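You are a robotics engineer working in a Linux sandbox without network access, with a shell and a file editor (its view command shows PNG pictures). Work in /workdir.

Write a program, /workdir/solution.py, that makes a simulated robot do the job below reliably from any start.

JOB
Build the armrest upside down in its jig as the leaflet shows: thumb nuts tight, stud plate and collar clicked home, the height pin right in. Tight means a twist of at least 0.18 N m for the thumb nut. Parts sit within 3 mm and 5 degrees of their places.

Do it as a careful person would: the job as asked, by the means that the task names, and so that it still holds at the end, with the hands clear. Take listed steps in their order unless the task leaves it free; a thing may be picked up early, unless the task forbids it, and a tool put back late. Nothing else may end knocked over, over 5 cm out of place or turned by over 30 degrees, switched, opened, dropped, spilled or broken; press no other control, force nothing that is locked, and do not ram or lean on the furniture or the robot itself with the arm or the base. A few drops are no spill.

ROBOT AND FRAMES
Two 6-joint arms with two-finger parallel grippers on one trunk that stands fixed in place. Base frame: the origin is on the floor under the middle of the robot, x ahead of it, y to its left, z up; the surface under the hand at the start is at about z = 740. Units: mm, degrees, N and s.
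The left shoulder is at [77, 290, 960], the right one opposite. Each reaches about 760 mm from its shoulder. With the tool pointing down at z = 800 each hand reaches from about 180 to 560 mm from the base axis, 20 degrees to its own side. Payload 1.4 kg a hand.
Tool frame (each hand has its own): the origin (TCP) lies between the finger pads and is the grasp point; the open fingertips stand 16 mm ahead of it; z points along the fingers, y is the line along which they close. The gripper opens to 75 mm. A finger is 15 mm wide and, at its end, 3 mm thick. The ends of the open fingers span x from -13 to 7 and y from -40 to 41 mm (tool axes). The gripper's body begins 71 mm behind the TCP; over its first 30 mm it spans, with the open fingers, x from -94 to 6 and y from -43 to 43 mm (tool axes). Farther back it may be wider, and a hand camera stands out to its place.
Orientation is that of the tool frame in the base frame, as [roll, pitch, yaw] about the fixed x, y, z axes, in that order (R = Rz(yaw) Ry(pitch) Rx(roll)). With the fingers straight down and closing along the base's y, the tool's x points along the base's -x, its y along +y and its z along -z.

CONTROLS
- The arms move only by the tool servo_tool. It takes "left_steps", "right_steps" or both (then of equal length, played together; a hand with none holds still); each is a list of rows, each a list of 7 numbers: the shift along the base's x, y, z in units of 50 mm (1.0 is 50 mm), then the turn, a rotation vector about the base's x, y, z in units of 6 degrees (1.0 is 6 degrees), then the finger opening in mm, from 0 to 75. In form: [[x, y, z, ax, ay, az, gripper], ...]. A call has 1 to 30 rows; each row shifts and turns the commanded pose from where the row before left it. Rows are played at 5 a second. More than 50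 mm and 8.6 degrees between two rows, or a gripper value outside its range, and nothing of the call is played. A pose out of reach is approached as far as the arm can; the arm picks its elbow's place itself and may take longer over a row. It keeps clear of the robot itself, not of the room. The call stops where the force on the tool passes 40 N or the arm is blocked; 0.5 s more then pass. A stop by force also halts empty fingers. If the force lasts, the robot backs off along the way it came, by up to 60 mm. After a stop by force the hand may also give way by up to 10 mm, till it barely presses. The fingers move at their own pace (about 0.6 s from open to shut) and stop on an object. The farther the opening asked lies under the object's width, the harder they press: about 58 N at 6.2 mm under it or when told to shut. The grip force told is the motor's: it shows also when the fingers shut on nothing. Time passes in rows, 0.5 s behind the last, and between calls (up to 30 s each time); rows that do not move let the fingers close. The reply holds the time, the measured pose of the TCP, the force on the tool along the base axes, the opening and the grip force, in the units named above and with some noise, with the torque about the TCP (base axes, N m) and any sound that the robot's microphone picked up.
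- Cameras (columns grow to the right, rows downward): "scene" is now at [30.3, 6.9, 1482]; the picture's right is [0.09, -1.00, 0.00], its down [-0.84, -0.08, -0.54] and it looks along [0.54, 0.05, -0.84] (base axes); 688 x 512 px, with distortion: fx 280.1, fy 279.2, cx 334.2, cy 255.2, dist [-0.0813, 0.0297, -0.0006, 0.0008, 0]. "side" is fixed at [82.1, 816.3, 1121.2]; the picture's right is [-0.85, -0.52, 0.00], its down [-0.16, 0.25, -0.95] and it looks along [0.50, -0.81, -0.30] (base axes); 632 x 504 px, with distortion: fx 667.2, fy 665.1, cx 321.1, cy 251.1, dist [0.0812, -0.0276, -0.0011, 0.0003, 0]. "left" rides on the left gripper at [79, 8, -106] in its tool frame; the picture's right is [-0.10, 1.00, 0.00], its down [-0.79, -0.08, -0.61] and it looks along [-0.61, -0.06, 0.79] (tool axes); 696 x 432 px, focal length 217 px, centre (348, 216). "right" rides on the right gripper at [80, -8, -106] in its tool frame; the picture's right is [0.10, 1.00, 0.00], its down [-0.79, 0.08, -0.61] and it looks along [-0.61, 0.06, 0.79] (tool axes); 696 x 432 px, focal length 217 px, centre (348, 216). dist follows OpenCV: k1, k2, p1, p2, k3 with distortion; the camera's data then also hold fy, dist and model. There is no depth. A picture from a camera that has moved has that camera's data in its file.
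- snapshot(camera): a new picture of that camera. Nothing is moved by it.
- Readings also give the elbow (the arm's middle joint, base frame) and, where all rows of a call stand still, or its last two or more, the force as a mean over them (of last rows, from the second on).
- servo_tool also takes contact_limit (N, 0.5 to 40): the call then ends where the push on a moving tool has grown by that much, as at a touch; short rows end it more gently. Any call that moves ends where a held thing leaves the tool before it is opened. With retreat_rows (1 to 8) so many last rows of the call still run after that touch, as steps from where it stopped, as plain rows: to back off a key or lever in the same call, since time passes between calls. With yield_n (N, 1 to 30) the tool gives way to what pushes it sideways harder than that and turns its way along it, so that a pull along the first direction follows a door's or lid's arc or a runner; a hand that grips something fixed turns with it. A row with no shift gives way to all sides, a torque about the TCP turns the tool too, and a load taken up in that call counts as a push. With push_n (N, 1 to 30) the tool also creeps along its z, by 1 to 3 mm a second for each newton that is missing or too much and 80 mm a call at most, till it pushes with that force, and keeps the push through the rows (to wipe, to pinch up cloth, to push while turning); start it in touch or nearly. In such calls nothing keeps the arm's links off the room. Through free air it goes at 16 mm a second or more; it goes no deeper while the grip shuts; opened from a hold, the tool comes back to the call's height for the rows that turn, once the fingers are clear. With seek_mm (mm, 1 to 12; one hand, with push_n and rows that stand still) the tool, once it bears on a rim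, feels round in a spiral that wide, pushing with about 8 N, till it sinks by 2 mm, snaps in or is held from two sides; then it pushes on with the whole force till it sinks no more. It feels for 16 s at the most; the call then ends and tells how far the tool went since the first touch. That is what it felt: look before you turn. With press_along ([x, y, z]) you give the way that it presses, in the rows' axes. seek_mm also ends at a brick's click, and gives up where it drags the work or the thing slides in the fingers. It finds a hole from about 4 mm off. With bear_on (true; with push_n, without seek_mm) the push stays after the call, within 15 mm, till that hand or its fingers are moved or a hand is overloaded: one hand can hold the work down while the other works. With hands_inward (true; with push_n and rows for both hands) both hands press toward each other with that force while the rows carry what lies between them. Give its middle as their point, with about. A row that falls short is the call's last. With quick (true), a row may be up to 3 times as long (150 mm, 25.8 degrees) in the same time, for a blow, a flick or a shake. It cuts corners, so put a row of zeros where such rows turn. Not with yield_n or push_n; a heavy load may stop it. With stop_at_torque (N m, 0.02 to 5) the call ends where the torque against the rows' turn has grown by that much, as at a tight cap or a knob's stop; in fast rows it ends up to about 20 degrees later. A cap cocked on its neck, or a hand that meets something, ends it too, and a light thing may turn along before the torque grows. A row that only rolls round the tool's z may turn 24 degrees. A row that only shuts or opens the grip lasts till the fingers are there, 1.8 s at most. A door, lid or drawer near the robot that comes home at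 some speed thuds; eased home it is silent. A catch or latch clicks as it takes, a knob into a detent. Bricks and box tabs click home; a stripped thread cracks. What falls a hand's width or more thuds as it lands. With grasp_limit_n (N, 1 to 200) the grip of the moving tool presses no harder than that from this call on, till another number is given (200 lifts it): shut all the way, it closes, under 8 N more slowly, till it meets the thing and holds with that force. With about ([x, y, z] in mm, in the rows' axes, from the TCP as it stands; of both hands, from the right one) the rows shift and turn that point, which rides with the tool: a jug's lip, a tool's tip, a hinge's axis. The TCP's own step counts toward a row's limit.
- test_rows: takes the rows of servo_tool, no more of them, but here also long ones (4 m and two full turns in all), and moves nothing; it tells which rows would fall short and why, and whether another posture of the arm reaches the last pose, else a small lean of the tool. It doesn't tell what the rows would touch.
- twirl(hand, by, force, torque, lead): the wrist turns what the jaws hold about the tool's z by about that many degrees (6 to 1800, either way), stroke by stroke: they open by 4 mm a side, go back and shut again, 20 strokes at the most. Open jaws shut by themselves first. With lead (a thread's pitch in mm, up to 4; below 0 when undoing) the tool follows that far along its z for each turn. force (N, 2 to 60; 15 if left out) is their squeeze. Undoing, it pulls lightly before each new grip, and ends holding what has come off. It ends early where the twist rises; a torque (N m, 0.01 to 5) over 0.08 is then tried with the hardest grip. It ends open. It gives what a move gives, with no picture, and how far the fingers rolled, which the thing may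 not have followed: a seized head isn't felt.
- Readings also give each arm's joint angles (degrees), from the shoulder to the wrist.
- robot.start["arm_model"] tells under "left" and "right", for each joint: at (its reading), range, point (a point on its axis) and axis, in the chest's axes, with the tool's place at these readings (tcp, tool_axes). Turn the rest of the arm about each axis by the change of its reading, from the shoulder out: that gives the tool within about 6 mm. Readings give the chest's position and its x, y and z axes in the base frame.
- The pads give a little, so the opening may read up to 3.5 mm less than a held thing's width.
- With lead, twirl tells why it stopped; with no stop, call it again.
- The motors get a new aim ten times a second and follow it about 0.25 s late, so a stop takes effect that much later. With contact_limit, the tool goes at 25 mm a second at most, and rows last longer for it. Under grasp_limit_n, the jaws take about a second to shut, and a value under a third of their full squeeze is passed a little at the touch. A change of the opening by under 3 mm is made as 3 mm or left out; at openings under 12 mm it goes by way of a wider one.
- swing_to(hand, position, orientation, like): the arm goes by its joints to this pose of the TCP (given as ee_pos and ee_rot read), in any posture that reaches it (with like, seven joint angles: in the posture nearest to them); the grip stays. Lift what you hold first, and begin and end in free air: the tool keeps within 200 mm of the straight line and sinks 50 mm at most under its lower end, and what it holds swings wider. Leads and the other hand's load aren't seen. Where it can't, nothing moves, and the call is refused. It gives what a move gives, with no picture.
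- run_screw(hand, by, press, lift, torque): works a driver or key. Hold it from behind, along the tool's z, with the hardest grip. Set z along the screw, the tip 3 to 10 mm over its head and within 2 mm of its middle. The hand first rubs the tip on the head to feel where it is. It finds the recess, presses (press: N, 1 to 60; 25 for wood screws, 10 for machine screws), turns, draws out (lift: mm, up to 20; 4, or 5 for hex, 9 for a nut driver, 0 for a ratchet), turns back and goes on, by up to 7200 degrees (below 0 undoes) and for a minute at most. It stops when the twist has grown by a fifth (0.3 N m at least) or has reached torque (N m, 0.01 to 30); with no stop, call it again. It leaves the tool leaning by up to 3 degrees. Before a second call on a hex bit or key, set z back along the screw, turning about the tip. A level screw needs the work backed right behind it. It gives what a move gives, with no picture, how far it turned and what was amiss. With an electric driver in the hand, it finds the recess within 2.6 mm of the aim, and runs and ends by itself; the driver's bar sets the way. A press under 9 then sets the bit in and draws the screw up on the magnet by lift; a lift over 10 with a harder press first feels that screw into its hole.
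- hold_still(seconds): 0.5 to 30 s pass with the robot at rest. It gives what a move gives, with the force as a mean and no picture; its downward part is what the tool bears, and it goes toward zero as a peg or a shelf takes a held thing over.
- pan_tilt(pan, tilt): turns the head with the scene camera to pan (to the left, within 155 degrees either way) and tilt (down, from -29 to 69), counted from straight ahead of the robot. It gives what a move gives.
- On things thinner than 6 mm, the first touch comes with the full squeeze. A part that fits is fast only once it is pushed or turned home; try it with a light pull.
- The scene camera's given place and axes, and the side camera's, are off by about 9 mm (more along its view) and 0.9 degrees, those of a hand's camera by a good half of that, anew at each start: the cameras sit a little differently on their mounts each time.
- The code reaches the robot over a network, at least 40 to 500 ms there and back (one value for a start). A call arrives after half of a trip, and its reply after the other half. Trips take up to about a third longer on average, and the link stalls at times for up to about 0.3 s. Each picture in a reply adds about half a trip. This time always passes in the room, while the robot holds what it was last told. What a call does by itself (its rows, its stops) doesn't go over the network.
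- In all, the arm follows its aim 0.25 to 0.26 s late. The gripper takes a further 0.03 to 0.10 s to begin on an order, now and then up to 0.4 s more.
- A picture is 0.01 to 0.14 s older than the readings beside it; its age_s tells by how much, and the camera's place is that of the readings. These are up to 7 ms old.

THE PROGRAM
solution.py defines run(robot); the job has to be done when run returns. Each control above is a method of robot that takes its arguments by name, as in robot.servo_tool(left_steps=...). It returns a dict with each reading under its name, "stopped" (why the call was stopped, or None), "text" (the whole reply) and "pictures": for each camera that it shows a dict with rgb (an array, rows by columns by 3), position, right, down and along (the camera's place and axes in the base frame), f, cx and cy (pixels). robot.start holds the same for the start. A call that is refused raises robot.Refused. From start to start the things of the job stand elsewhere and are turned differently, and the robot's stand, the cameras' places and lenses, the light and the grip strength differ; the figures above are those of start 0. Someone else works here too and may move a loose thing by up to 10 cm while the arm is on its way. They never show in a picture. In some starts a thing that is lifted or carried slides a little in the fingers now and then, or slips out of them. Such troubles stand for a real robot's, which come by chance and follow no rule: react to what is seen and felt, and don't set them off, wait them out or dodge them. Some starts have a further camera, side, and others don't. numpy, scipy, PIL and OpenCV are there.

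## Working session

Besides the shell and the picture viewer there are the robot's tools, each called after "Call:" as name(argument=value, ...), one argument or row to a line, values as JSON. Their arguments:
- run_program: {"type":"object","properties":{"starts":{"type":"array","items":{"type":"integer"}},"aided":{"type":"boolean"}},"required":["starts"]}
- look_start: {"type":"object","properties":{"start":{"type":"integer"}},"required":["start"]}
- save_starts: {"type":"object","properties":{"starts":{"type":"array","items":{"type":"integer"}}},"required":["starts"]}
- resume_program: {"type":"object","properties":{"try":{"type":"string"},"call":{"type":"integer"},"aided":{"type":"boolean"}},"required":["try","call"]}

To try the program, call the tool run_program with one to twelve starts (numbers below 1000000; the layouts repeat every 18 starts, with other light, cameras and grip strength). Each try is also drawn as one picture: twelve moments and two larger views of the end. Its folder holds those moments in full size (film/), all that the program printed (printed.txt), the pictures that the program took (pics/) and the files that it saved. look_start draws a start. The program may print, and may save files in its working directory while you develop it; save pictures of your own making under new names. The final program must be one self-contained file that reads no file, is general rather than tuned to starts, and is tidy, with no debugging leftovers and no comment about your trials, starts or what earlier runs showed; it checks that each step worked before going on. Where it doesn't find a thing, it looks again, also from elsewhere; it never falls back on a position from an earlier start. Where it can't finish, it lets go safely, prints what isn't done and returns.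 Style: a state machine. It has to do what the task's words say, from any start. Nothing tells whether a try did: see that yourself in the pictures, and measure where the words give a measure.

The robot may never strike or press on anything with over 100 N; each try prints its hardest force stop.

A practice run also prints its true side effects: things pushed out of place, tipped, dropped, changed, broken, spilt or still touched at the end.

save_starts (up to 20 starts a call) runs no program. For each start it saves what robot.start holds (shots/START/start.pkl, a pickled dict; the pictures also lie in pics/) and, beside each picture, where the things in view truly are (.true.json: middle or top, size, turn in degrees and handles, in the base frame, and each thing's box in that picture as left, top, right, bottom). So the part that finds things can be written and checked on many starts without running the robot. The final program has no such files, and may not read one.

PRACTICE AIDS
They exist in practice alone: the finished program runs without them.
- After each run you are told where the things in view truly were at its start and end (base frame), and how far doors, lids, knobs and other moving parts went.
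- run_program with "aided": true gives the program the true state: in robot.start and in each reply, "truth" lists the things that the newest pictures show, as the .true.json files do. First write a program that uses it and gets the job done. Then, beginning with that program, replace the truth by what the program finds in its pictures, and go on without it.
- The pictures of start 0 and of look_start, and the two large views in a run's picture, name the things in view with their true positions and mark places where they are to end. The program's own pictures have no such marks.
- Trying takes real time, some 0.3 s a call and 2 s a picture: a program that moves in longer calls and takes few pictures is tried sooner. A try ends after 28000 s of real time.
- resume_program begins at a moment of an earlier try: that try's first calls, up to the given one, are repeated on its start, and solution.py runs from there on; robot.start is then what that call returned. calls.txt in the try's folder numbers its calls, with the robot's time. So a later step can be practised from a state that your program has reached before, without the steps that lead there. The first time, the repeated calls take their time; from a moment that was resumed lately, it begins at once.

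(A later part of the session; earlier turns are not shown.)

```bash
cd /workdir && cat src/50_arm.py
```

```text
# ---------------------------------------------------------------- one arm with its camera

class Trouble(Exception):
    """Something went otherwise than planned; the step is to be looked at anew."""


class Missing(Trouble):
    """A part is not where it was thought to be."""

    def __init__(self, part):
        super().__init__(f"the {part.kind.name} is not where it was")
        self.part = part


class Dropped(Trouble):
    """The held part has left the fingers."""

    def __init__(self, arm):
        super().__init__(f"the {arm.held.kind.name} has slipped out of the fingers")
        arm.held.body = None
        arm.held.lose(*(arm.pose @ inv(arm.read) @ straight(arm.before, arm.read, np.linspace(1, 0, 5)) @ arm.hold.pose))
        arm.held = arm.hold = None


class Stopped(Trouble):
    """A hand has met something on its way."""


class Shifted(Trouble):
    """The held part sits otherwise in the fingers than the plan took it to."""


class Calibration:
    """Learns from pictures of the bench how the true pose of a tool differs from its reading."""

    SWAYS = [(30.0, np.inf, 1.2, 0.25), (8.0, 4.0, 0.5, 0.12)]  # reach in joint degrees and in pictures, mm, degrees
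    JITTER = spread(0.2, 0.05)
    PLAY = np.array([0.14, 0.05, 0.03, 0.03, 0.02, 0.02])

    def __init__(self, side):
        self.side = side
        self.joints, self.rows, self.misses, self.noises, self.times = [], [], [], [], []
        self.weights = np.zeros(self.features(np.zeros(6), np.zeros(6)).shape[1])
        self.count = 0

    def features(self, joints, slack):
        """Twists of the tool for one standard deviation of each cause: the stand, zero points, flex, play, mount."""
        pose, slopes = tool_pose(self.side, joints), joint_slopes(self.side, joints)
        back = np.swapaxes(pose[..., :3, :3], -1, -2)
        axes = np.broadcast_to(np.eye(3), back.shape)
        load = np.einsum("...k,...kj->...j", pose[..., 2, :3], slopes[..., :3, :]) / [9, 8, 6, 4, 3, 3]
        return np.concatenate([
            np.concatenate([back, 0 * back], -2) * [9, 9, 3],
            twist_of_turns(pose, np.array([500, 0, TABLE_HEIGHT]), axes) * [0.2, 0.2, 1.0],
            slopes * [0.6, 1.3, 1.3, 2.3, 1.5, 2.5],
            slopes * load[..., None, :] * 0.8,
            slopes * slack[..., None, :] * 0.05,
            np.broadcast_to(np.sqrt(spread(1.0, 0.35)), slopes.shape)], -1)

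    def sway(self, joints, time):
        """Covariance of the unexplained rest with that of each sample (..., samples, 6)."""
        far = np.sum(((joints[..., None, :] - np.array(self.joints)) * [1, 1, 1, 0.7, 0.7, 0.4]) ** 2, -1)
        age = np.abs(np.asarray(time)[..., None] - np.array(self.times))
        return sum(np.exp(-0.5 * far / reach ** 2 - age / memory)[..., None] * np.diag(spread(mm, degrees))
                   for reach, memory, mm, degrees in self.SWAYS)

    def play(self, joints, slack):
        return (joint_slopes(self.side, joints) @ (slack * self.PLAY)[..., None])[..., 0]

    def learn(self, joints, slack, miss, noise):
        samples = self.joints, self.rows, self.misses, self.noises, self.times
        new = joints, self.features(joints, slack), miss - self.play(joints, slack), noise + self.JITTER, self.count
        for kept, value in zip(samples, new):
            kept.append(value)
            if len(kept) > 70:
                del kept[12]
        self.count += 1
        n, rows = len(self.joints), np.vstack(self.rows)
        cov = np.einsum("ijk,kl->ikjl", self.sway(np.array(self.joints), self.times), np.eye(6))
        cov[np.arange(n), :, np.arange(n)] += self.noises
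        self.info = np.linalg.inv(cov.reshape(6 * n, 6 * n) + rows @ rows.T)
        self.pulls = (self.info @ np.concatenate(self.misses)).reshape(n, 6)
        self.weights = rows.T @ self.pulls.ravel()

    def miss(self, joints, slack):
        """The twist from the read pose to the true one."""
        miss = self.features(joints, slack) @ self.weights + self.play(joints, slack)
        return miss + np.sum(self.sway(joints, self.count - 0.5) * self.pulls, -2) if self.joints else miss

    def doubt(self, joints, slack):
        row = self.features(joints, slack)
        cov = row @ row.T + self.JITTER + sum(spread(mm, degrees) for _, _, mm, degrees in self.SWAYS)
        if self.joints:
            shared = row @ np.vstack(self.rows).T + np.hstack([np.diag(s) for s in self.sway(joints, self.count - 0.5)])
            cov = cov - shared @ self.info @ shared.T
        return cov


def steps_between(poses):
    """Shifts and turns (base axes) that lead from each pose to the next."""
    turns = Rotation.from_matrix(poses[1:, :3, :3] @ np.swapaxes(poses[:-1, :3, :3], 1, 2))
    return np.c_[np.diff(poses[:, :3, 3], axis=0), turns.as_rotvec(degrees=True)]


def straight(start, end, shares):
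    """Poses along the straight way between two poses."""
    return start @ from_twist(np.asarray(shares)[:, None] * to_twist(inv(start) @ end))


def eased(count):
    """Shares of a way for so many rows, with a gentle start and end."""
    weights = np.minimum(np.minimum(np.arange(1, count + 1), np.arange(count, 0, -1)), 2.5)
    return np.r_[0, np.cumsum(weights)] / weights.sum()


class Arm:
    """Moves one arm to true poses in the bench frame, and looks with its camera."""

    HOME = {"left": np.array([25, -5, 112, 73, 0, 0.0]), "right": np.array([-5, -15, 115, 73, 0, 0.0])}
    MARGIN = 11.0
    RUN_UP = np.array([0.6, 0.8, 1.0, 1.0, 1.0, 1.5])  # degrees that take up the friction and play of each joint

    def __init__(self, robot, side):
        self.robot, self.side = robot, side
        self.world = self.other = None
        self.calibration = Calibration(side)
        self.dice = np.random.default_rng(1)
        self.mount = self.held = self.hold = self.shown = self.emphasis = self.view = None
        self.order, self.pinch, self.clicks = 75.0, 0.0, 0
        self.slack, self.joints = np.zeros(6), joints_of(side, robot.start)
        self.note(robot.start)
        self.before = self.read

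    # ------------------------------------------------ readings

    def note(self, reply):
        self.reply = reply
        self.gap = reply[self.side + "_finger_gap"]
        self.read = pose_of(self.side, reply)
        self.note_joints(solve_joints(self.side, self.read)[0])

    def listen(self, reply):
        """Counts the parts that are heard to click home, less those heard to pop out again."""
        sounds = reply["text"].partition("heard:")[2].partition("\n")[0]
        self.clicks += sounds.count("snap") + sounds.count("click") - sounds.count("pop")

    def note_joints(self, joints):
        """The links lag behind the motors by the play of the gears."""
        self.slack = np.clip(self.slack - (joints - self.joints) / 0.15, -1, 1)
        self.joints = joints

    @property
    def pose(self):
        return self.world.base @ self.read @ from_twist(self.calibration.miss(self.joints, self.slack))

    def pose_at(self, joints):
        return self.world.base @ tool_pose(self.side, joints) @ from_twist(self.calibration.miss(joints, 0 * joints))

    def aim(self, poses):
        """The readings at which the tool is truly at these poses, their joints, and the room to the limits."""
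        wanted = inv(self.world.base) @ poses
        joints, room = solve_joints(self.side, wanted)
        for _ in range(2):
            read = wanted @ inv(from_twist(self.calibration.miss(joints, 0 * joints)))
            joints, room = solve_joints(self.side, read)
        return read, joints, room

    def roughly(self, poses):
        """The readings for many poses, with only the arm's usual miss allowed for."""
        usual = np.array([-SIDES[self.side] * 10, 45, 70, 50, 0, 0.0])
        read = tool_pose(self.side, usual)
        return along(read[:3, :3] @ self.calibration.miss(usual, 0 * usual)[:3], -1, inv(self.world.base) @ poses)

    def reaches(self, poses):
        """Joints and room for many poses; those far out of reach are not worked out exactly."""
        joints, room = solve_joints(self.side, inv(self.world.base) @ poses)
        close = np.flatnonzero(room > -22)
        for first in range(0, len(close), 1000):
            some = close[first:first + 1000]
            _, joints[some], room[some] = self.aim(poses[some])
        return joints, room

    # ------------------------------------------------ room to move

    def balls(self, joints):
        centres, radii = link_balls(self.side, joints)
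        hand = carry(tool_pose(self.side, joints), [(-44, 0, -110), (-40, 0, -55), (-5, 0, -10), (80, 0, -115)])
        return carry(self.world.base, np.concatenate([centres, hand], -2)), np.r_[radii, 55, 70, 50, 35]

    def link_room(self, joints, limit=20.0, alone=False):
        """How far the links keep from the bench and the other arm, and the hand from its own arm."""
        centres, radii = self.balls(joints)
        room = np.full(len(joints), float(limit))
        for body in self.world.obstacles(but=[self.held]):
            height = body.shape.height(carry(inv(body.pose), centres[:, 2:-4]), 70 + limit) - radii[2:-4]
            room = np.minimum(room, height.min(1))
        others, other_radii = self.other.balls(self.HOME[self.other.side] if alone else self.other.joints)
        between = np.linalg.norm(centres[:, :, None] - others, axis=3) - radii[:, None] - other_radii
        own = np.linalg.norm(centres[:, -4:, None] - centres[:, None, :8], axis=3) - radii[-4:, None] - radii[:8]
        return np.minimum(room, np.minimum(between.min((1, 2)) - 10, own.min((1, 2))))

    def free_room(self, joints, limit=20.0):
        """How far arm, hand and load keep from everything at these joints."""
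        poses, bodies = self.pose_at(joints), self.world.obstacles(but=[self.held])
        room = np.minimum(self.link_room(joints, limit),
                          Probe.of_hand(self.side, self.gap).clearance(poses, bodies, limit))
        if self.held:
            load = Probe.of_shape(self.held.kind.shape, self.hold.pose)
            centres, radii = self.balls(joints)
            own = load.height(carry(inv(poses), centres[:, :11]), 70 + limit) - radii[:11]
            room = np.minimum(room, np.minimum(load.clearance(poses, bodies, limit), own.min(1)))
        return room

    def sweep(self, start, end):
        """About how many millimetres the hand and its load move between two sets of joints."""
        return np.linalg.norm((end - start) * [8, 8, 7, 4.5, 3.5, 2.5], axis=-1)

    def route(self, goal):
        """Joints through which the arm gets to a goal without coming near anything."""
        start = self.joints
        ends = np.minimum(self.free_room(np.array([start, goal])), self.MARGIN) - 0.5

        def free(a, b):
            joints = np.linspace(a, b, int(self.sweep(a, b) / 12) + 2)
            need = np.minimum(ends[0] + 0.08 * self.sweep(start, joints), ends[1] + 0.08 * self.sweep(goal, joints))
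            need = np.minimum(need, self.MARGIN)
            return all((self.free_room(joints[k::3], self.MARGIN) >= need[k::3]).all() for k in range(min(3, len(joints))))

        if free(start, goal):
            return [goal]
        trees = [[start]], [[goal]]
        for attempt in range(50):
            share = np.clip(self.dice.uniform(-0.3, 1.3, (12, 1)), 0, 1)
            vias = start + share * (goal - start) + self.dice.uniform(0.3, 1.6, (12, 1)) * [0, -8, 0, 4, 0, 0]
            vias += self.dice.normal(size=(12, 6)) * [5, 8, 10, 10, 10, 15] * self.dice.uniform(0, 0.6 + attempt / 10, (12, 1))
            vias = np.clip(vias, JOINT_RANGE[:, 0] + [6, 6, 28, 3, 12, 3], JOINT_RANGE[:, 1] - [6, 6, 15, 3, 12, 3])
            vias = vias[self.free_room(vias) > self.MARGIN + 3]
            for via in sorted(vias, key=lambda via: self.sweep(start, via) + self.sweep(via, goal))[:4]:
                joined = []
                for tree in trees:
                    nearest = min(tree, key=lambda way: self.sweep(way[-1], via))
                    way = next((way + [via] for way in (tree[0], nearest)[:len(tree)] if free(way[-1], via)), None)
                    if way:
                        tree.append(way)
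                        joined.append(way)
                if len(joined) == 2:
                    return joined[0][1:] + joined[1][-2::-1]
        raise Trouble(f"the {self.side} arm finds no free way")

    # ------------------------------------------------ moves

    def play(self, steps, **options):
        """Plays shifts and turns (base axes, mm and degrees); tells why they were stopped, if they were."""
        rows = np.c_[np.asarray(steps, float) / [50, 50, 50, 6, 6, 6], np.full(len(steps), self.order)].tolist()
        for first in range(0, len(rows), 30):
            self.before = self.read
            self.note(self.robot.servo_tool(**{self.side + "_steps": rows[first:first + 30]}, **options))
            self.listen(self.reply)
            if self.held and self.order == 0 and self.gap < 0.5 * self.pinch:
                raise Dropped(self)
            if self.reply["stopped"]:
                break
        return self.reply["stopped"]

    def press(self, way, newtons, seconds, aside=(0, 0, 0), **options):
        """Creeps in a direction of the bench frame until the tool pushes with a force, and shifts aside meanwhile."""
        back, count = self.world.base[:3, :3].T, int(5 * seconds)
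        steps = np.tile(np.r_[back @ aside, 0, 0, 0] / count, (count, 1))
        return self.play(steps, push_n=newtons, press_along=(back @ way).tolist(), **options)

    def nudge(self, way, distance, pace=2.5):
        """Shifts the aim of the motors in a direction of the bench frame, wherever the tool is held up."""
        count = int(distance / pace) + 1
        self.play(np.outer(np.r_[np.ones(count), 0], np.r_[self.world.base[:3, :3].T @ way, 0, 0, 0]) * distance / count)

    def swing(self, way):
        """Moves through some sets of joints."""
        corners = np.array([self.joints] + list(way))
        lengths = np.r_[0, np.cumsum(self.sweep(corners[:-1], corners[1:]) + 1e-6)]
        most = np.array([36, 8.0] if self.held is None else [28, 7.0])
        for count in range(1, 400):
            joints = np.array([np.interp(eased(count) * lengths[-1], lengths, column) for column in corners.T]).T
            steps = steps_between(tool_pose(self.side, joints))
            if (np.linalg.norm(steps.reshape(-1, 2, 3), axis=2) < most).all():
                break
        slack = self.slack
        stopped = self.play(steps)
        if stopped:
            raise Stopped(f"the {self.side} arm was stopped on its way: {stopped}")
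        reached = self.joints
        self.slack, self.joints = slack, joints[0]
        for passed in joints[1:]:
            self.note_joints(passed)
        self.joints = reached
        if apart(self.read, tool_pose(self.side, corners[-1]))[0] > 25:
            raise Trouble(f"the {self.side} arm fell short")

    def travel(self, goal):
        self.swing(self.route(goal))

    def go_home(self):
        if self.sweep(self.joints, self.HOME[self.side]) > 40:
            self.travel(self.HOME[self.side])

    def line(self, pose, pace=15.0, gain=1.0, **options):
        """Moves straight to a true pose, by at most so many millimetres a row."""
        read = self.reading_for(pose)
        distance, angle = apart(self.read, read)
        count = int(max(distance / pace, angle / min(pace / 2, 6))) + 1
        return self.play(steps_between(straight(self.read, read, gain * eased(count + (count > 2)))), **options)

    def land(self, pose, out, beyond=0.0):
        """Comes to a pose from a little way out, each joint from one side, so that friction and play act alike each time."""
        wanted, top = self.aim(along(out, np.array([0.0, 10]), pose))[1]
        sides = np.where(top - wanted < -0.1, -1, 1)
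        tops = top + np.outer([1, 0.5, 0], sides * np.maximum(self.RUN_UP - np.abs(top - wanted), 0))
        room = self.free_room(tops, 3)
        top = tops[np.argmax(room >= room[2] - 0.5)]
        read, way = self.reading_for(pose, sides), self.world.base[:3, :3].T @ out
        miss = read[:3, 3] - self.read[:3, 3]
        chance = np.clip(0.4 * (miss - way * (miss @ way)), -0.4, 0.4) + way * np.clip(0.6 * miss @ way, -1, 1)
        read = along(chance, -1, read)
        peak = tool_pose(self.side, top + solve_joints(self.side, read)[0] - wanted)
        rising = straight(self.read, peak, eased(int(max(np.divide(apart(self.read, peak), (14, 5)))) + 1))
        heights = np.r_[np.linspace(7.5, -beyond, 4 + int(beyond / 2.5)), -beyond]
        falling = straight(peak, along(way, heights[0], read), np.arange(4) / 4)
        stopped = self.play(steps_between(np.concatenate([rising, falling, along(way, heights, read)])))
        if stopped:
            raise Stopped(f"the {self.side} hand was stopped: {stopped}")
        self.slack = np.clip(self.slack + (top - wanted) / 0.15, -1, 1)

    def reading_for(self, pose, slack=None):
        """The reading at which the tool is truly at a pose, come to straight from here or with the play given."""
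        wanted, joints, play = inv(self.world.base) @ pose, self.joints, self.slack
        for _ in range(3):
            read = wanted @ inv(from_twist(self.calibration.miss(joints, play)))
            joints, room = solve_joints(self.side, read)
            play = np.clip(self.slack - (joints - self.joints) / 0.15, -1, 1) if slack is None else slack
        if room < min(solve_joints(self.side, self.read)[1], 0) - 4:
            raise Trouble(f"the {self.side} arm does not reach that far")
        return read

    def arrive(self, pose, within=1.5, tries=4, pace=15.0):
        """Moves straight to a pose and makes up for what friction and sag hold back."""
        for attempt in range(tries):
            distance, angle = apart(self.pose, pose)
            if max(distance, 1.5 * angle) < within:
                break
            stopped = self.line(pose, pace, gain=1.0 if distance > 3 else 0.75)
            if stopped:
                raise Stopped(f"the {self.side} hand was stopped: {stopped}")

    def grip(self, opening, **options):
        self.order = float(np.clip(opening, 0, 75))
        self.play(np.zeros((1, 6)), **options)

    # ------------------------------------------------ the camera

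    def snapshot(self):
        reply = self.robot.snapshot(camera=self.side)
        self.listen(reply)
        return reply["pictures"][self.side]

    def hand_bodies(self, tool, trust=0.0):
        return ([Body(FINGERS[sign], [tool, Node(shift(y=sign * self.gap / 2))], trust, 0.9 * (trust == 0)) for sign in (1, -1)]
                + [Body(PALM_SHAPE, [tool], 0, 1)])

    def find_mount(self):
        """Finds from the fingers' outlines where the camera truly sits on the hand."""
        tool, views = Node(np.eye(4)), []
        mount = Node(None, spread(4.5, 0.3))
        for opening in (30, 75):
            self.grip(opening)
            self.play(np.zeros((2, 6)))
            picture = self.snapshot()
            views.append(View(picture, [tool, mount], self.hand_bodies(tool, trust=1.0)))
        mount.pose = inv(self.read) @ camera_pose(picture)
        fit = Fit(views, [mount])
        fit.capture(30)
        fit.capture(8)
        fit.settle()
        self.mount = Node(mount.pose)
        self.lens = views[0]
        return min(support([view], finger)[1] for view in views for finger in view.bodies[:2]) > 0.4

    def look(self, loose=(), pressed=False):
        """Takes a picture, places the hand and the loose parts by it, and returns it if the bench fits."""
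        picture = self.snapshot()
        start, doubt = self.pose, self.calibration.doubt(self.joints, self.slack) + pressed * spread(2, 0.5)
        tool = Node(start)
        bodies = [body for body in self.world.in_sight() if not self.held or body is not self.held.body]
        view = View(picture, [tool, self.mount], bodies + self.hand_bodies(tool) + self.other.as_seen())
        if self.held:
            self.held.body = Body(self.held.kind.shape, [tool, self.hold], trust=0, blur=1)
            view.bodies.append(self.held.body)
        nodes = [part.node for part in loose]
        before = [node.pose for node in nodes]
        for widen in (1.5, 5.0):
            tool.pose, tool.cov = start, doubt * widen ** 2
            for node, pose in zip(nodes, before):
                node.pose = pose
            fit = Fit([view], [tool] + nodes)
            Fit([view.without(loose)], [tool]).capture(int(np.clip(3.5 * np.sqrt(np.trace(tool.cov)), 6, 44)))
            for node in nodes:
                if np.trace(node.cov) > 1.5:
                    Fit([view], [node]).capture(int(np.clip(2.5 * np.sqrt(np.trace(node.cov)), 6, 30)))
            fit.settle()
            counts = np.array([support([view], body) for body in view.bodies if body.trust])
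            view.quality = counts[:, 0] @ counts[:, 1] / max(counts[:, 0].sum(), 1)
            if view.quality > 0.42 and counts[:, 0].sum() > 400:
                break
        else:
            for node, pose in zip(nodes, before):
                node.pose = pose
            tool.pose, view.quality = start, 0
        self.view = view
        if not view.quality:
            return None
        for node in nodes:
            node.cov = fit.cov_of(node) + upright_spread(node.pose, 0.2, 0.02, 0.02, 0.2)
        tool.cov = fit.cov_of(tool)
        if not pressed:
            self.calibration.learn(self.joints, self.slack, to_twist(inv(self.world.base @ self.read) @ tool.pose), tool.cov)
        return view

    def with_load(self, node):
        """The last picture with the held part at a node in the tool's frame, and that part's body."""
        view = copy.copy(self.view)
        body = Body(self.held.kind.shape, [view.chain[0], node])
        body.emphasis = self.emphasis
        view.bodies = [other for other in view.bodies if other is not self.held.body] + [body]
        return view, body

    def hold_seen(self, start, mm, degrees):
        """Where the last picture shows the held part, searched from a pose; with the edges that it lies on."""
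        node = Node(start, slip_spread(start, mm, degrees))
        view, body = self.with_load(node)
        fit = Fit([view], [node])
        if mm > 1.5:
            fit.capture(int(min(4 * mm, 36)))
        fit.settle()
        return node.pose, Match(view, body, 3)

    def note_edges(self):
        """Remembers which edges of the held part the camera makes out."""
        match = Match(*self.with_load(Node(self.shown)), 3, spacing=0.01)
        share = 0.35
        if self.emphasis is None:
            self.emphasis, share = np.full(len(self.held.kind.shape.points), 0.4), 0.9
        if len(match.index):
            votes = match.nearest(np.zeros(len(match.index)), 0.8)[1]
            self.emphasis[match.index] += share * (0.05 + votes - self.emphasis[match.index])

    def as_seen(self):
        """The hand as a thing in the way of the other camera."""
        tool = Node(self.pose)
        return self.hand_bodies(tool)[:2] + [Body(BODY_ROOM[self.side], [tool], 0, 8 if self.held else 25)]

    def shows(self, cameras, points):
        """How well cameras (n) would show points (m): pixels a millimetre, 0 behind the hand or outside."""
        mask = np.ones(self.lens.size[::-1], np.uint8)
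        for body in self.hand_bodies(Node(np.eye(4))) + ([Body(self.held.kind.shape, [self.hold])] if self.held else []):
            for solid in body.shape.solids:
                corners = self.lens.pixels(carry(inv(self.mount.pose) @ body.pose, solid.points))
                cv2.fillConvexPoly(mask, cv2.convexHull(np.clip(corners, -3000, 3000).astype(np.int32)), 0)
        mask = cv2.erode(mask, np.ones((17, 17)), borderValue=0)
        seen = carry(inv(cameras), points)
        pixels = np.clip(self.lens.pixels(seen), 0, self.lens.size - 1).astype(int)
        return mask[pixels[..., 1], pixels[..., 0]] * (seen[..., 2] > 30) * self.lens.focal[0] / np.linalg.norm(seen, axis=-1)

    def viewpoints(self, targets, distances, count=5000):
        """Random free joints from which the camera looks down on one of the targets, with the camera's poses."""
        uniform = self.dice.uniform
        ray = unit(np.c_[uniform(-0.7, 0.7, count), uniform(-0.7, -0.15, count), np.ones(count)])
        across = unit(np.cross(Y, ray))
        sight = rot(Z, uniform(0, 360, count)) @ rot(Y, 180 - np.degrees(np.arccos(uniform(0.5, 1, count))))
        turn = sight @ rot(Z, uniform(0, 360, count)) @ np.stack([across, np.cross(ray, across), ray], 1)
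        cameras = frame(turn, targets[self.dice.integers(len(targets), size=count)] - sight[..., 2] * uniform(*distances, (count, 1)))
        joints, room = self.reaches(cameras @ inv(self.mount.pose))
        easy = (room > 7) & (np.abs(joints[:, 4]) < 70) & (joints[:, 2] < 155) & (joints[:, 3] > -55)
        easy = np.flatnonzero(easy)[:700]
        easy = easy[self.free_room(joints[easy], self.MARGIN + 6) > self.MARGIN + 5]
        return joints[easy], cameras[easy]

    def visit_best(self, joints, worth):
        """Goes to the worthiest of some viewpoints that it finds a way to; tells whether there was one."""
        for k in np.argsort(-worth)[:min(5, np.sum(worth > 0))]:
            try:
                self.travel(joints[k])
                return True
            except Trouble:
                continue
        return False
```

```bash
cd /workdir && cat src/68_seats.py src/70_plan.py
```

```text
# ---------------------------------------------------------------- where the parts belong

ACROSS = rot(Z, 90)


class Seat:
    """The place of one part in the armrest."""

    SLACK = np.array([1.0, 1.0, 1.0, 0.6, 0.6, 0.6])  # mm and degrees by which a seated part can lie off its place

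    def __init__(self, kind, pose, mate, edges, shorts=(0,), out=Z, snap=0.0, roomy=0.0, play=2.6):
        self.kind, self.nominal, self.mate = kind, pose, mate
        self.edges, self.travel = edges, edges[0]  # mm short of its place at which the part may catch on something
        self.snap = snap  # the last mm of the way, which take a firm push
        self.entry = max(self.travel - 3, snap + 3)  # mm short of its place within which the part has gone in
        self.roomy = roomy  # mm along its own x to where it enters more easily
        self.play = play  # mm that it may seem to lack when it is home
        self.shorts = np.array(shorts, float)  # mm short of its place at which the fingers may let go
        self.way_out = np.asarray(out, float)
        self.part = None
        self.loose = kind is NUT
        self.on_column = bool(mate) and mate.kind is COLUMN

    @property
    def drift(self):
        """How far the part that this one mates with lies off its drawn place."""
        if not self.mate or not self.mate.part:
            return np.eye(4)
        return flattened(self.mate.kind.twin(self.mate.part.pose, self.mate.nominal) @ inv(self.mate.nominal))

    @property
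    def pose(self):
        return self.drift @ self.nominal

    @property
    def out(self):
        return self.drift[:3, :3] @ self.way_out

    @property
    def root(self):
        """The pad's seat: all other parts move with the pad."""
        return self.mate.root if self.mate else self

    @property
    def guides(self):
        """The seated part whose place fixes this one."""
        return [self.root.part] if self.mate else []

    def fill(self, part, views):
        """Takes a part as seated, level and at its drawn height, where the pictures show it within its play."""
        drawn = part.node.pose = self.kind.twin(self.pose, part.pose)
        part.node.cov = upright_spread(drawn, 0.4, 0.02, 0.02, 0.5)
        Fit(views, [part.node]).settle()
        pose = drawn @ from_twist(np.clip(to_twist(inv(drawn) @ part.pose), -self.SLACK, self.SLACK))
        chain = [self.root.part.node] if self.mate else []
        chain.append(Node(inv(chain_pose(chain)) @ pose, upright_spread(pose, 0.5, 0.02, 0.02, 0.4)))
        self.part, part.body, part.seated = part, Body(self.kind.shape, chain), True

    def lack(self, pose):
        """How far the middle of a part at some pose stands short of this seat."""
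        middles = carry(np.array([pose, self.pose]), [self.kind.shape.centre])[:, 0]
        return (middles[0] - middles[1]) @ self.out

    def holds(self, pose, lack, aside=5.0):
        """Whether a part at some pose is in line with this seat and lacks no more than so much."""
        inside = along(self.out, -self.lack(pose), pose)
        distance, angle = apart(self.kind.twin(inside, self.pose) @ shift(*self.kind.shape.centre), self.pose @ shift(*self.kind.shape.centre))
        return distance < aside and angle < 8 and -3.5 < self.lack(pose) < lack

    @property
    def top(self):
        """The height at which the next part lies on this one."""
        return self.nominal[2, 3] + self.kind.shape.solids[0].points[:, 2].max()

    def ahead(self):
        """Poses from which the part is put in."""
        return along(self.out, self.travel + 12, self.pose) @ self.kind.symmetries

    def releases(self):
        """Poses at which the part may be let go, and what each costs."""
        poses = along(self.out, self.shorts, self.pose)[:, None] @ self.kind.symmetries
        return poses.reshape(-1, 4, 4), np.repeat((self.shorts - self.shorts[0]) / min(self.travel / 3, 15), len(self.kind.symmetries))


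def armrest():
    """The seats in the order of the leaflet."""
    pad = Seat(PAD, frame(ACROSS, (0, 0, 12)), None, [16])
    plate = Seat(PLATE, frame(ACROSS, (0, 0, 32)), pad, [6], (0, 2), snap=2.5)
    strip = Seat(STRIP, frame(ACROSS, (0, 0, 48)), plate, [32], (0, 3, 6))
    column = Seat(COLUMN, frame(ACROSS, (0, 0, 56)), plate, [24])
    spacers = [Seat(SPACER, frame(ACROSS, (0, y, 62)), plate, [18], (0, 3, 6)) for y in (STUD, -STUD)]
    nuts = [Seat(NUT, frame(ACROSS, (0, y, 70)), plate, [10], (5.5,)) for y in (STUD, -STUD)]
    liners = [Seat(LINER, frame(ACROSS, (0, 0.5, 121.4)), column, [30.6], (0, 4, 8), roomy=-2),
              Seat(LINER, frame(ACROSS.T, (0, -0.1, 121.4)), column, [40, 30.6], (0, 4, 8))]
    collar = Seat(COLLAR, frame(ACROSS, (0, 0, 143.3)), column, [18], snap=2.5)
    bracket = Seat(BRACKET, frame(ACROSS.T, (0, 0, 62)), column, [103.5], (0, 12, 24, 36, 48, 60))
    pin = Seat(PIN, frame(rot(Y, -90), (19.3, 0, 98)), column, [34, 26, 18, 11], (0, 5, 12), out=-X, play=1.1)
    return [pad, plate, strip, column] + spacers + nuts + liners + [collar, bracket, pin]
# ---------------------------------------------------------------- ways to take a part and to put it

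PAD_POINTS = np.array([point for point in grid(np.arange(-21, 6, 2.0), 0, np.arange(-6, 15.1, 1.5))
                       if FINGER_ROOM.height(point[None] + 1.5 * Y)[0] < -0.7])


def skin(shape, tools, reaches):
    """How far to either side the shape extends in front of each point of the finger pads."""
    sides = np.full((2, len(tools), len(PAD_POINTS)), -np.inf)
    for first in range(0, len(tools), 500):
        some = slice(first, first + 500)
        origins, reach = carry(tools[some], PAD_POINTS).astype(np.float32), reaches[some, None]
        for solid in shape.solids:
            planes = solid.planes.astype(np.float32)
            slope = tools[some, None, :3, 1].astype(np.float32) @ planes[:, :3].T
            cut = -(origins @ planes[:, :3].T + planes[:, 3]) / np.where(np.abs(slope) < 1e-6, 1e-6, slope)
            enter = np.maximum(np.where(slope <= -1e-6, cut, -np.inf).max(2), -reach)
            leave = np.minimum(np.where(slope > -1e-6, cut, np.inf).min(2), reach)
            sides[:, some] = np.where(enter < leave, np.maximum(sides[:, some], [leave, -enter]), sides[:, some])
    return sides


def pinched(kind, hold, width):
    """The hold as the shutting fingers make it: the part square to the pads and midway between them."""
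    axes = np.vstack([hold[:3, :3] @ axis for axis, _, _ in kind.pinches])
    axis = axes[np.abs(axes[:, 1]).argmax()]
    if kind.round:
        axis = unit(Y - hold[:3, 2] * hold[1, 2])
    hold = turned_about((0, 0, TIP - 5), turn_onto(axis * np.sign(axis[1]), Y)) @ hold
    half = skin(kind.shape, inv(hold)[None], np.array([width / 2 + 8])).max((1, 2))
    return shift(y=(half[1] - half[0]) / 2) @ hold if np.isfinite(half).all() else hold


class Grasps:
    """Poses of the tool, in a part's own frame, in which the fingers pinch it well."""

    known = {}

    def __init__(self, poses, widths, costs, skews):
        self.poses, self.widths, self.costs, self.skews = map(np.asarray, (poses, widths, costs, skews))

    @staticmethod
    def trials(kind):
        """Tool poses square to the faces that can be pinched, and the widths there."""
        tools = [frame(np.concatenate([turn_onto(Y, sign * axis) @ rot(Y, np.arange(0, 360, 10)) for sign in (1, -1)]),
                       anchors[:, None]).reshape(-1, 4, 4) for axis, _, anchors in kind.pinches]
        return np.concatenate(tools), np.repeat([width for _, width, _ in kind.pinches], [len(some) for some in tools])

    @classmethod
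    def square(cls, kind):
        if kind not in cls.known:
            tools, widths = cls.trials(kind)
            grasps = cls.rated(kind, tools @ shift(z=5 - TIP), widths, 0 * widths)
            cls.known[kind] = grasps.only(np.isfinite(grasps.costs))
        return cls.known[kind]

    @classmethod
    def askew(cls, part, arm):
        """Grasps that meet the faces at an angle, bred for a part that lies at the end of the arm's reach."""
        squares, widths = cls.trials(part.kind)
        bodies, scatter = arm.world.obstacles([part]), np.array([4, 0, 4, 28, 5, 28])
        bases = arm.dice.choice(np.flatnonzero((part.pose @ squares)[:, 2, 2] < -0.2), 40000)
        twists = arm.dice.uniform(-1, 1, (len(bases), 6)) * scatter
        twists[:, 3::2] *= arm.dice.uniform(0, 1.5, (len(bases), 1)).clip(0, 1)
        poses = part.pose @ squares[bases] @ from_twist(twists) @ shift(z=5 - TIP)
        tips = poses[:, 2, :3] @ FINGER_ROOM.corners[:4].T + poses[:, 2, 3:] - np.abs(poses[:, 2, 1:2]) * widths[bases, None] / 2
        some = np.flatnonzero((tips.min(1) > ground_under(part.middle)) & np.isfinite(strain(arm, poses, False)[0]))[:2000]
        bases, twists = bases[some], twists[some]
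        for step in (0.3, 0.2, 0.12, 0.08, 0):
            tools = squares[bases] @ from_twist(twists) @ shift(z=5 - TIP)
            grasps = cls.rated(part.kind, tools, widths[bases], np.hypot(twists[:, 3], twists[:, 5]))
            some = np.flatnonzero(np.isfinite(grasps.costs))
            grasps = grasps.only(some)
            if not step or not len(some):
                return grasps
            poses = part.pose @ grasps.poses
            reach, room = arm.reaches(poses)[1], hand_room(arm, poses, grasps.widths, bodies)
            costs = (grasps.costs + 25 / np.maximum(reach, 5) + 0.5 * np.maximum(5 - reach, 0)
                     + cramped(np.maximum(room, 1)) + 3 * np.maximum(1 - room, 0))
            best = some[grasps.varied(costs, 30)]
            parents = np.r_[best, best[(len(best) * arm.dice.uniform(0, 1, 500) ** 2).astype(int)]]
            bases, twists = bases[parents], twists[parents]
            twists[len(best):] += step * arm.dice.normal(size=(500, 6)) * [15, 0, 8, 20, 25, 20]

    @classmethod
    def rated(cls, kind, tools, widths, skews):
        """Centres the tools; their costs grow as the pads meet less of the part or its weight twists them more."""
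        sides = skin(kind.shape, tools, widths / 2 + 6 + skews / 4)
        half = np.maximum(sides.max(2), 0)
        touch = sides > half[..., None] - 1.4
        count = np.maximum(touch.sum(2), 1)
        middles = touch @ PAD_POINTS / count[..., None]
        lever = np.sum(touch * np.linalg.norm(PAD_POINTS - middles[:, :, None], axis=3), 2) / count
        lever = np.maximum(lever.mean(0), 0.1)
        depth = TIP - np.where(touch, PAD_POINTS[:, 2], TIP).min(2).max(0)
        tools = tools @ frame(place=np.outer(half[0] - half[1], Y) / 2)
        offset = np.abs(carry(inv(tools), [kind.balance])[:, 0] - middles.mean(0))
        twisting = np.hypot(offset[:, 0], offset[:, 2]) / lever + offset[:, 1] / (lever + 0.35 * widths)
        costs = 14 / count.min(0) + 4 / np.maximum(depth - 2.5, 0.1) + (skews / 13) ** 2 + 0.08 * kind.weight * twisting
        good = (count.min(0) >= 5) & (costs < 12) & (np.linalg.norm(middles[0] - middles[1], axis=1) < 0.6 * widths)
        widths = np.where(skews > 0, 2 * np.ceil(half.sum(0) / 2), widths)
        good &= (widths < 69) & (skews < 28)
        for gap in np.unique(widths[good]):
            some = np.flatnonzero(good & (widths == gap))
            good[some] = Probe.of_hand("left", gap + 4).clearance(tools[some], [Body(kind.shape, [])], 3) > 0.6
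        return cls(tools, widths, np.where(good, costs, np.inf), skews)

    def squared(self, kind):
        """The same grasps as they are once the shutting fingers have set the part square."""
        poses = [inv(pinched(kind, inv(pose), width)) if skew else pose for pose, width, skew in zip(self.poses, self.widths, self.skews)]
        return Grasps(np.reshape(poses, (-1, 4, 4)), self.widths, self.costs, self.skews)

    def only(self, some):
        return Grasps(self.poses[some], self.widths[some], self.costs[some], self.skews[some])

    def varied(self, costs, most):
        """Numbers of the cheapest grasp from each of several directions."""
        order = np.argsort(costs)[:np.isfinite(costs).sum()]
        return order[thinned(self.poses[order, :3, 1:3].reshape(-1, 6), 0.22)[:most]] if len(order) else order


def strain(arm, tools, exact=True, grace=0):
    """A cost for tool poses that grows near the limits of the arm; infinite beyond them, less some grace."""
    joints, room = arm.reaches(tools) if exact else solve_joints(arm.side, arm.roughly(tools))
    room = room if exact else room - 2
    cost = 5 / np.maximum(room, 1) + (angle_between(tools[..., :3, 2], -Z) / 65) ** 2 + (joints[..., 4] / 75) ** 2
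    return np.where((room > 3.5 - grace) & (joints[..., 2] < 155 + grace), cost, np.inf), joints


def taking(arm, tools):
    """What a grasp costs besides its own pose: the lift, and a camera that sees the part at a grazing angle."""
    steepness = tools[:, 2, :3] @ unit(arm.mount.pose[:3, 3])
    return strain(arm, along(Z, 25, tools))[0] / 2 + 3 * np.maximum(0.6 - steepness, 0)


def cramped(room, grace=0):
    return np.where(room > 0.8 - grace / 1.5, 3 / np.maximum(room, 0.8) - 3 / 8 + 2 * np.maximum(0.8 - room, 0), np.inf)


def hand_room(arm, tools, widths, bodies, wider=7):
    """How far the hand keeps from some bodies at each pose when it is opened a little wider than a part."""
    room = np.zeros(len(tools))
    for width in np.unique(widths):
        room[widths == width] = Probe.of_hand(arm.side, min(width + wider, 75)).clearance(tools[widths == width], bodies, 8)
    return room


def posing(arm, tools, widths, bodies, grace=0, shut=False):
    """The cost of having the open hand, and if asked also the shut one, at each of some poses."""
    costs = np.full(len(tools), np.inf)
    some = np.flatnonzero(tools[:, 2, 2] < 0.2)
    cost, joints = strain(arm, tools[some], grace=grace)
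    some, joints, cost = (values[np.isfinite(cost)] for values in (some, joints, cost))
    room = np.minimum(hand_room(arm, tools[some], widths[some], bodies), arm.link_room(joints, 8, alone=True))
    if shut:
        room = np.minimum(room, 1 + 2 * hand_room(arm, tools[some], widths[some], bodies, -3))
    costs[some] = cost + cramped(room, grace)
    return costs


def holding(arm, poses, grasps, bodies, grace=0, shut=False):
    """The cost of holding a part at each of some poses by each of some grasps."""
    tools = (poses[:, None] @ grasps.poses).reshape(-1, 4, 4)
    return posing(arm, tools, np.tile(grasps.widths, len(poses)), bodies, grace, shut).reshape(len(poses), len(grasps.poses))


ASIDE = Body(Shape([box((-60, 60), (-135, 135), (0, 60)), box((20, 60), (-385, -315), (0, 60))], step=100), [])


class Places:
    """Free places on the bench where a part can be laid down in order to take it anew."""

    def __init__(self, world, part, keep_off=()):
        kind, self.part = part.kind, part
        spots = grid(np.arange(-250, 131, 15), np.arange(-420, 381, 15), 0)
        spots[:, 2] = [ground_under(spot) for spot in spots]
        reach = kind.shape.radius + 8
        around = spots[:, None] + np.c_[np.vstack([circle(reach, sides=16), circle(reach / 2, sides=8)]), np.zeros(24)]
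        level = np.all((BENCH.height(around * [1, 1, 0] + 4 * Z, 1) < 0) == (spots[:, 2:] > 0), 1)
        room = np.min([body.shape.height(carry(inv(body.pose), spots + height * Z), reach + 70)
                       for body in [world.leaflet, world.rests, ASIDE] + [other.body for other in world.lying([part])] + list(keep_off)
                       for height in (4, 30)], 0) - reach
        chosen = []
        for k in np.argsort(-room + 0.05 * np.abs(spots[:, 0] + 150)):
            if level[k] and room[k] > 8 and len(chosen) < 7 and all(np.linalg.norm(spots[k] - spot) > 90 for spot in chosen):
                chosen.append(spots[k])
        downs = np.vstack([kind.rests, kind.rests * np.array([-1, -1, 1])][:1 + (len(kind.symmetries) > 1)])
        self.rests = frame(np.array([turn_onto(down, -Z) for down in downs[thinned(downs, 0.01)]]))
        self.rests[:, :3, 3] = -(self.rests[:, :3, :3] @ kind.shape.centre)
        self.rests[:, 2, 3] = -lowest(kind.shape, self.rests[:, :3, :3])
        self.stands = frame(rot(Z, np.arange(0, 360, 20)), np.reshape(chosen, (-1, 1, 3))).reshape(-1, 4, 4)
        self.leaning = [self.leans(rest) for rest in self.rests]

    def leans(self, rest):
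        """Poses on an edge from which the part tips back onto this rest, and their costs."""
        kind = self.part.kind
        poses, costs = [rest], [0.0]
        for axis in (X, -X, Y, -Y):
            angles = np.arange(0, 71, 5.0)
            leaned = frame(rot(axis, angles)) @ rest
            leaned[:, 2, 3] = -lowest(kind.shape, leaned[:, :3, :3])
            rise = carry(leaned, [kind.balance])[:, 0, 2] - carry(rest, [kind.balance])[0, 2]
            for k in range(2, len(angles) - 3):
                if np.diff(rise[:k + 4]).min() > 0 and rise[k] < 13:
                    poses.append(leaned[k])
                    costs.append(0.5 + angles[k] / 20 + rise[k] / 6)
        return np.array(poses), np.array(costs)

    def costs(self, arm, grasps, lean, grace=0):
        """For each rest, stand and grasp the cost of holding the part there, and its pose on each rest."""
        costs = np.full((len(self.rests), len(self.stands), len(grasps.poses)), np.inf)
        chosen = np.zeros((len(self.rests), len(grasps.poses), 4, 4))
        for k, (poses, extra) in enumerate(self.leaning):
            tools = poses[:None if lean else 1, None] @ grasps.poses
            rooms = np.zeros(tools.shape[:2])
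            for width in np.unique(grasps.widths):
                some, outline = grasps.widths == width, hand_corners(arm.side, min(width + 7, 75))
                rooms[:, some] = (tools[:, some, 2, :3] @ outline.T).min(2) + tools[:, some, 2, 3]
            cost = cramped(np.minimum(rooms, 8), grace) + extra[:len(tools), None] + (angle_between(tools[..., :3, 2], -Z) / 50) ** 2
            best, cost = cost.argmin(0), cost.min(0)
            chosen[k], some = poses[best], np.flatnonzero(np.isfinite(cost))
            costs[k][:, some] = cost[some] + strain(arm, self.stands[:, None] @ tools[best[some], some], False, grace)[0]
        return costs, chosen


Pick = namedtuple("Pick", "plan cost arm grasp tool")


class Plan:
    """The cheapest way to bring one part to its seat, or only out of the way, by as many grasps as it takes."""

    def __init__(self, world, arms, part, seat=None, keep_off=()):
        self.world, self.arms, self.part, self.seat, self.keep_off = world, arms, part, seat, keep_off
        self.extra_leg = 4.0 + 3 * max(part.lays - 1, 0)
        self.places = self.values = None

    def seating(self, arm, grasps, grace=0):
        """For each way of letting go at the seat and each grasp the cost, and the part's poses for these ways."""
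        if not self.seat:
            return np.full((1, len(grasps.poses)), np.inf), None
        poses, extra = self.seat.releases()
        costs = holding(arm, poses, grasps, self.world.obstacles([self.part]), grace, shut=True) + extra[:, None]
        if self.part.kind is LINER:
            costs[:, np.abs(grasps.poses[:, 1, 1]) < 0.7] = np.inf
        pose, grasp = np.nonzero(np.isfinite(costs))
        ahead = np.tile(self.seat.ahead(), (len(self.seat.shorts), 1, 1))
        costs[pose, grasp] += strain(arm, ahead[pose] @ grasps.poses[grasp], grace=grace)[0] / 2
        return costs, poses

    def weigh_places(self):
        """Works out what it would still cost to finish from each place."""
        self.places = Places(self.world, self.part, self.keep_off)
        self.values = np.zeros((len(self.places.rests), len(self.places.stands)))
        if not self.seat or not self.values.size:
            return
        every, tables = Grasps.square(self.part.kind), []
        for arm in self.arms:
            seating = self.seating(arm, every)[0].min(0)
            some = np.union1d(every.varied(seating + every.costs, 70), every.varied(every.costs, 110)[::1 + len(every.poses) // 900])
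            grasps = every.only(some)
            lift = self.places.costs(arm, grasps, False)[0] + grasps.costs
            tables.append((lift, self.places.costs(arm, grasps, True)[0], self.finishing(arm, grasps, lift, seating[some])))
        self.values += np.inf
        for _ in range(2):
            self.values = np.min([np.minimum(finish, (lift + self.extra_leg + 2 + (drop + self.values[..., None]).min((0, 1))).min(2))
                                  for lift, drop, finish in tables], 0)
        self.values += self.arms[0].dice.uniform(0, 1.5 * max(self.part.lays - 1, 0), self.values.shape)

    def finishing(self, arm, grasps, lift, seating):
        """For each place the cost of one last grasp, with the most promising ones worked out exactly."""
        rough = lift + seating
        rough[rough > np.sort(rough, 2)[..., :3].max(2, keepdims=True)] = np.inf
        rest, stand, grasp = np.unravel_index(np.argsort(rough, None)[:min(np.isfinite(rough).sum(), 900)], rough.shape)
        tools = self.places.stands[stand] @ self.places.rests[rest] @ grasps.poses[grasp]
        exact = posing(arm, tools, grasps.widths[grasp], self.world.obstacles([self.part]), grace=-1) + taking(arm, tools)
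        costs = np.full(rough.shape, np.inf)
        costs[rest, stand, grasp] = exact + grasps.costs[grasp] + seating[grasp]
        return costs.min(2)

    def laying(self, arm, grasps, grace=0):
        """For each grasp the cost of going on by way of the table."""
        if self.places is None:
            self.weigh_places()
        costs, poses = self.places.costs(arm, grasps, True, grace)
        return self.extra_leg + costs + self.values[..., None], poses

    def picks(self):
        """Ways to take the part where it lies, the best first."""
        kind, found = self.part.kind, []
        for askew in (False, True):
            if askew and min([np.inf] + [pick.cost for pick in found]) < (6 if kind in (PAD, PLATE, STRIP) else 30):
                break
            twins, offers = self.part.pose @ kind.symmetries[:None if kind.round and not askew else 1], []
            for arm in self.arms:
                every = Grasps.askew(self.part, arm) if askew else Grasps.square(kind)
                lifting = holding(arm, twins, every, self.world.obstacles([self.part])) + every.costs
                twin, grasp = np.nonzero(np.isfinite(lifting))
                lifting[twin, grasp] += taking(arm, twins[twin] @ every.poses[grasp])
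                some = np.flatnonzero(np.isfinite(lifting.min(0)))
                grasps, lifting = every.only(some), lifting[:, some]
                offers.append((arm, grasps, lifting, self.seating(arm, grasps.squared(kind))[0].min(0)))
            direct = min((lifting.min(0) + onward).min(initial=np.inf) for _, _, lifting, onward in offers)
            for arm, grasps, lifting, onward in offers:
                some = grasps.varied(lifting.min(0), 100)
                if len(some) and direct > lifting.min() + self.extra_leg + 4:
                    onward[some] = np.minimum(onward[some], self.laying(arm, grasps.only(some).squared(kind))[0].min((0, 1), initial=np.inf))
                total = lifting + onward
                for k in grasps.varied(total.min(0), 12):
                    twin = total[:, k].argmin()
                    found.append(Pick(self, total[twin, k], arm, grasps.only([k]), twins[twin] @ grasps.poses[k]))
        return sorted(found, key=lambda pick: pick.cost)
```

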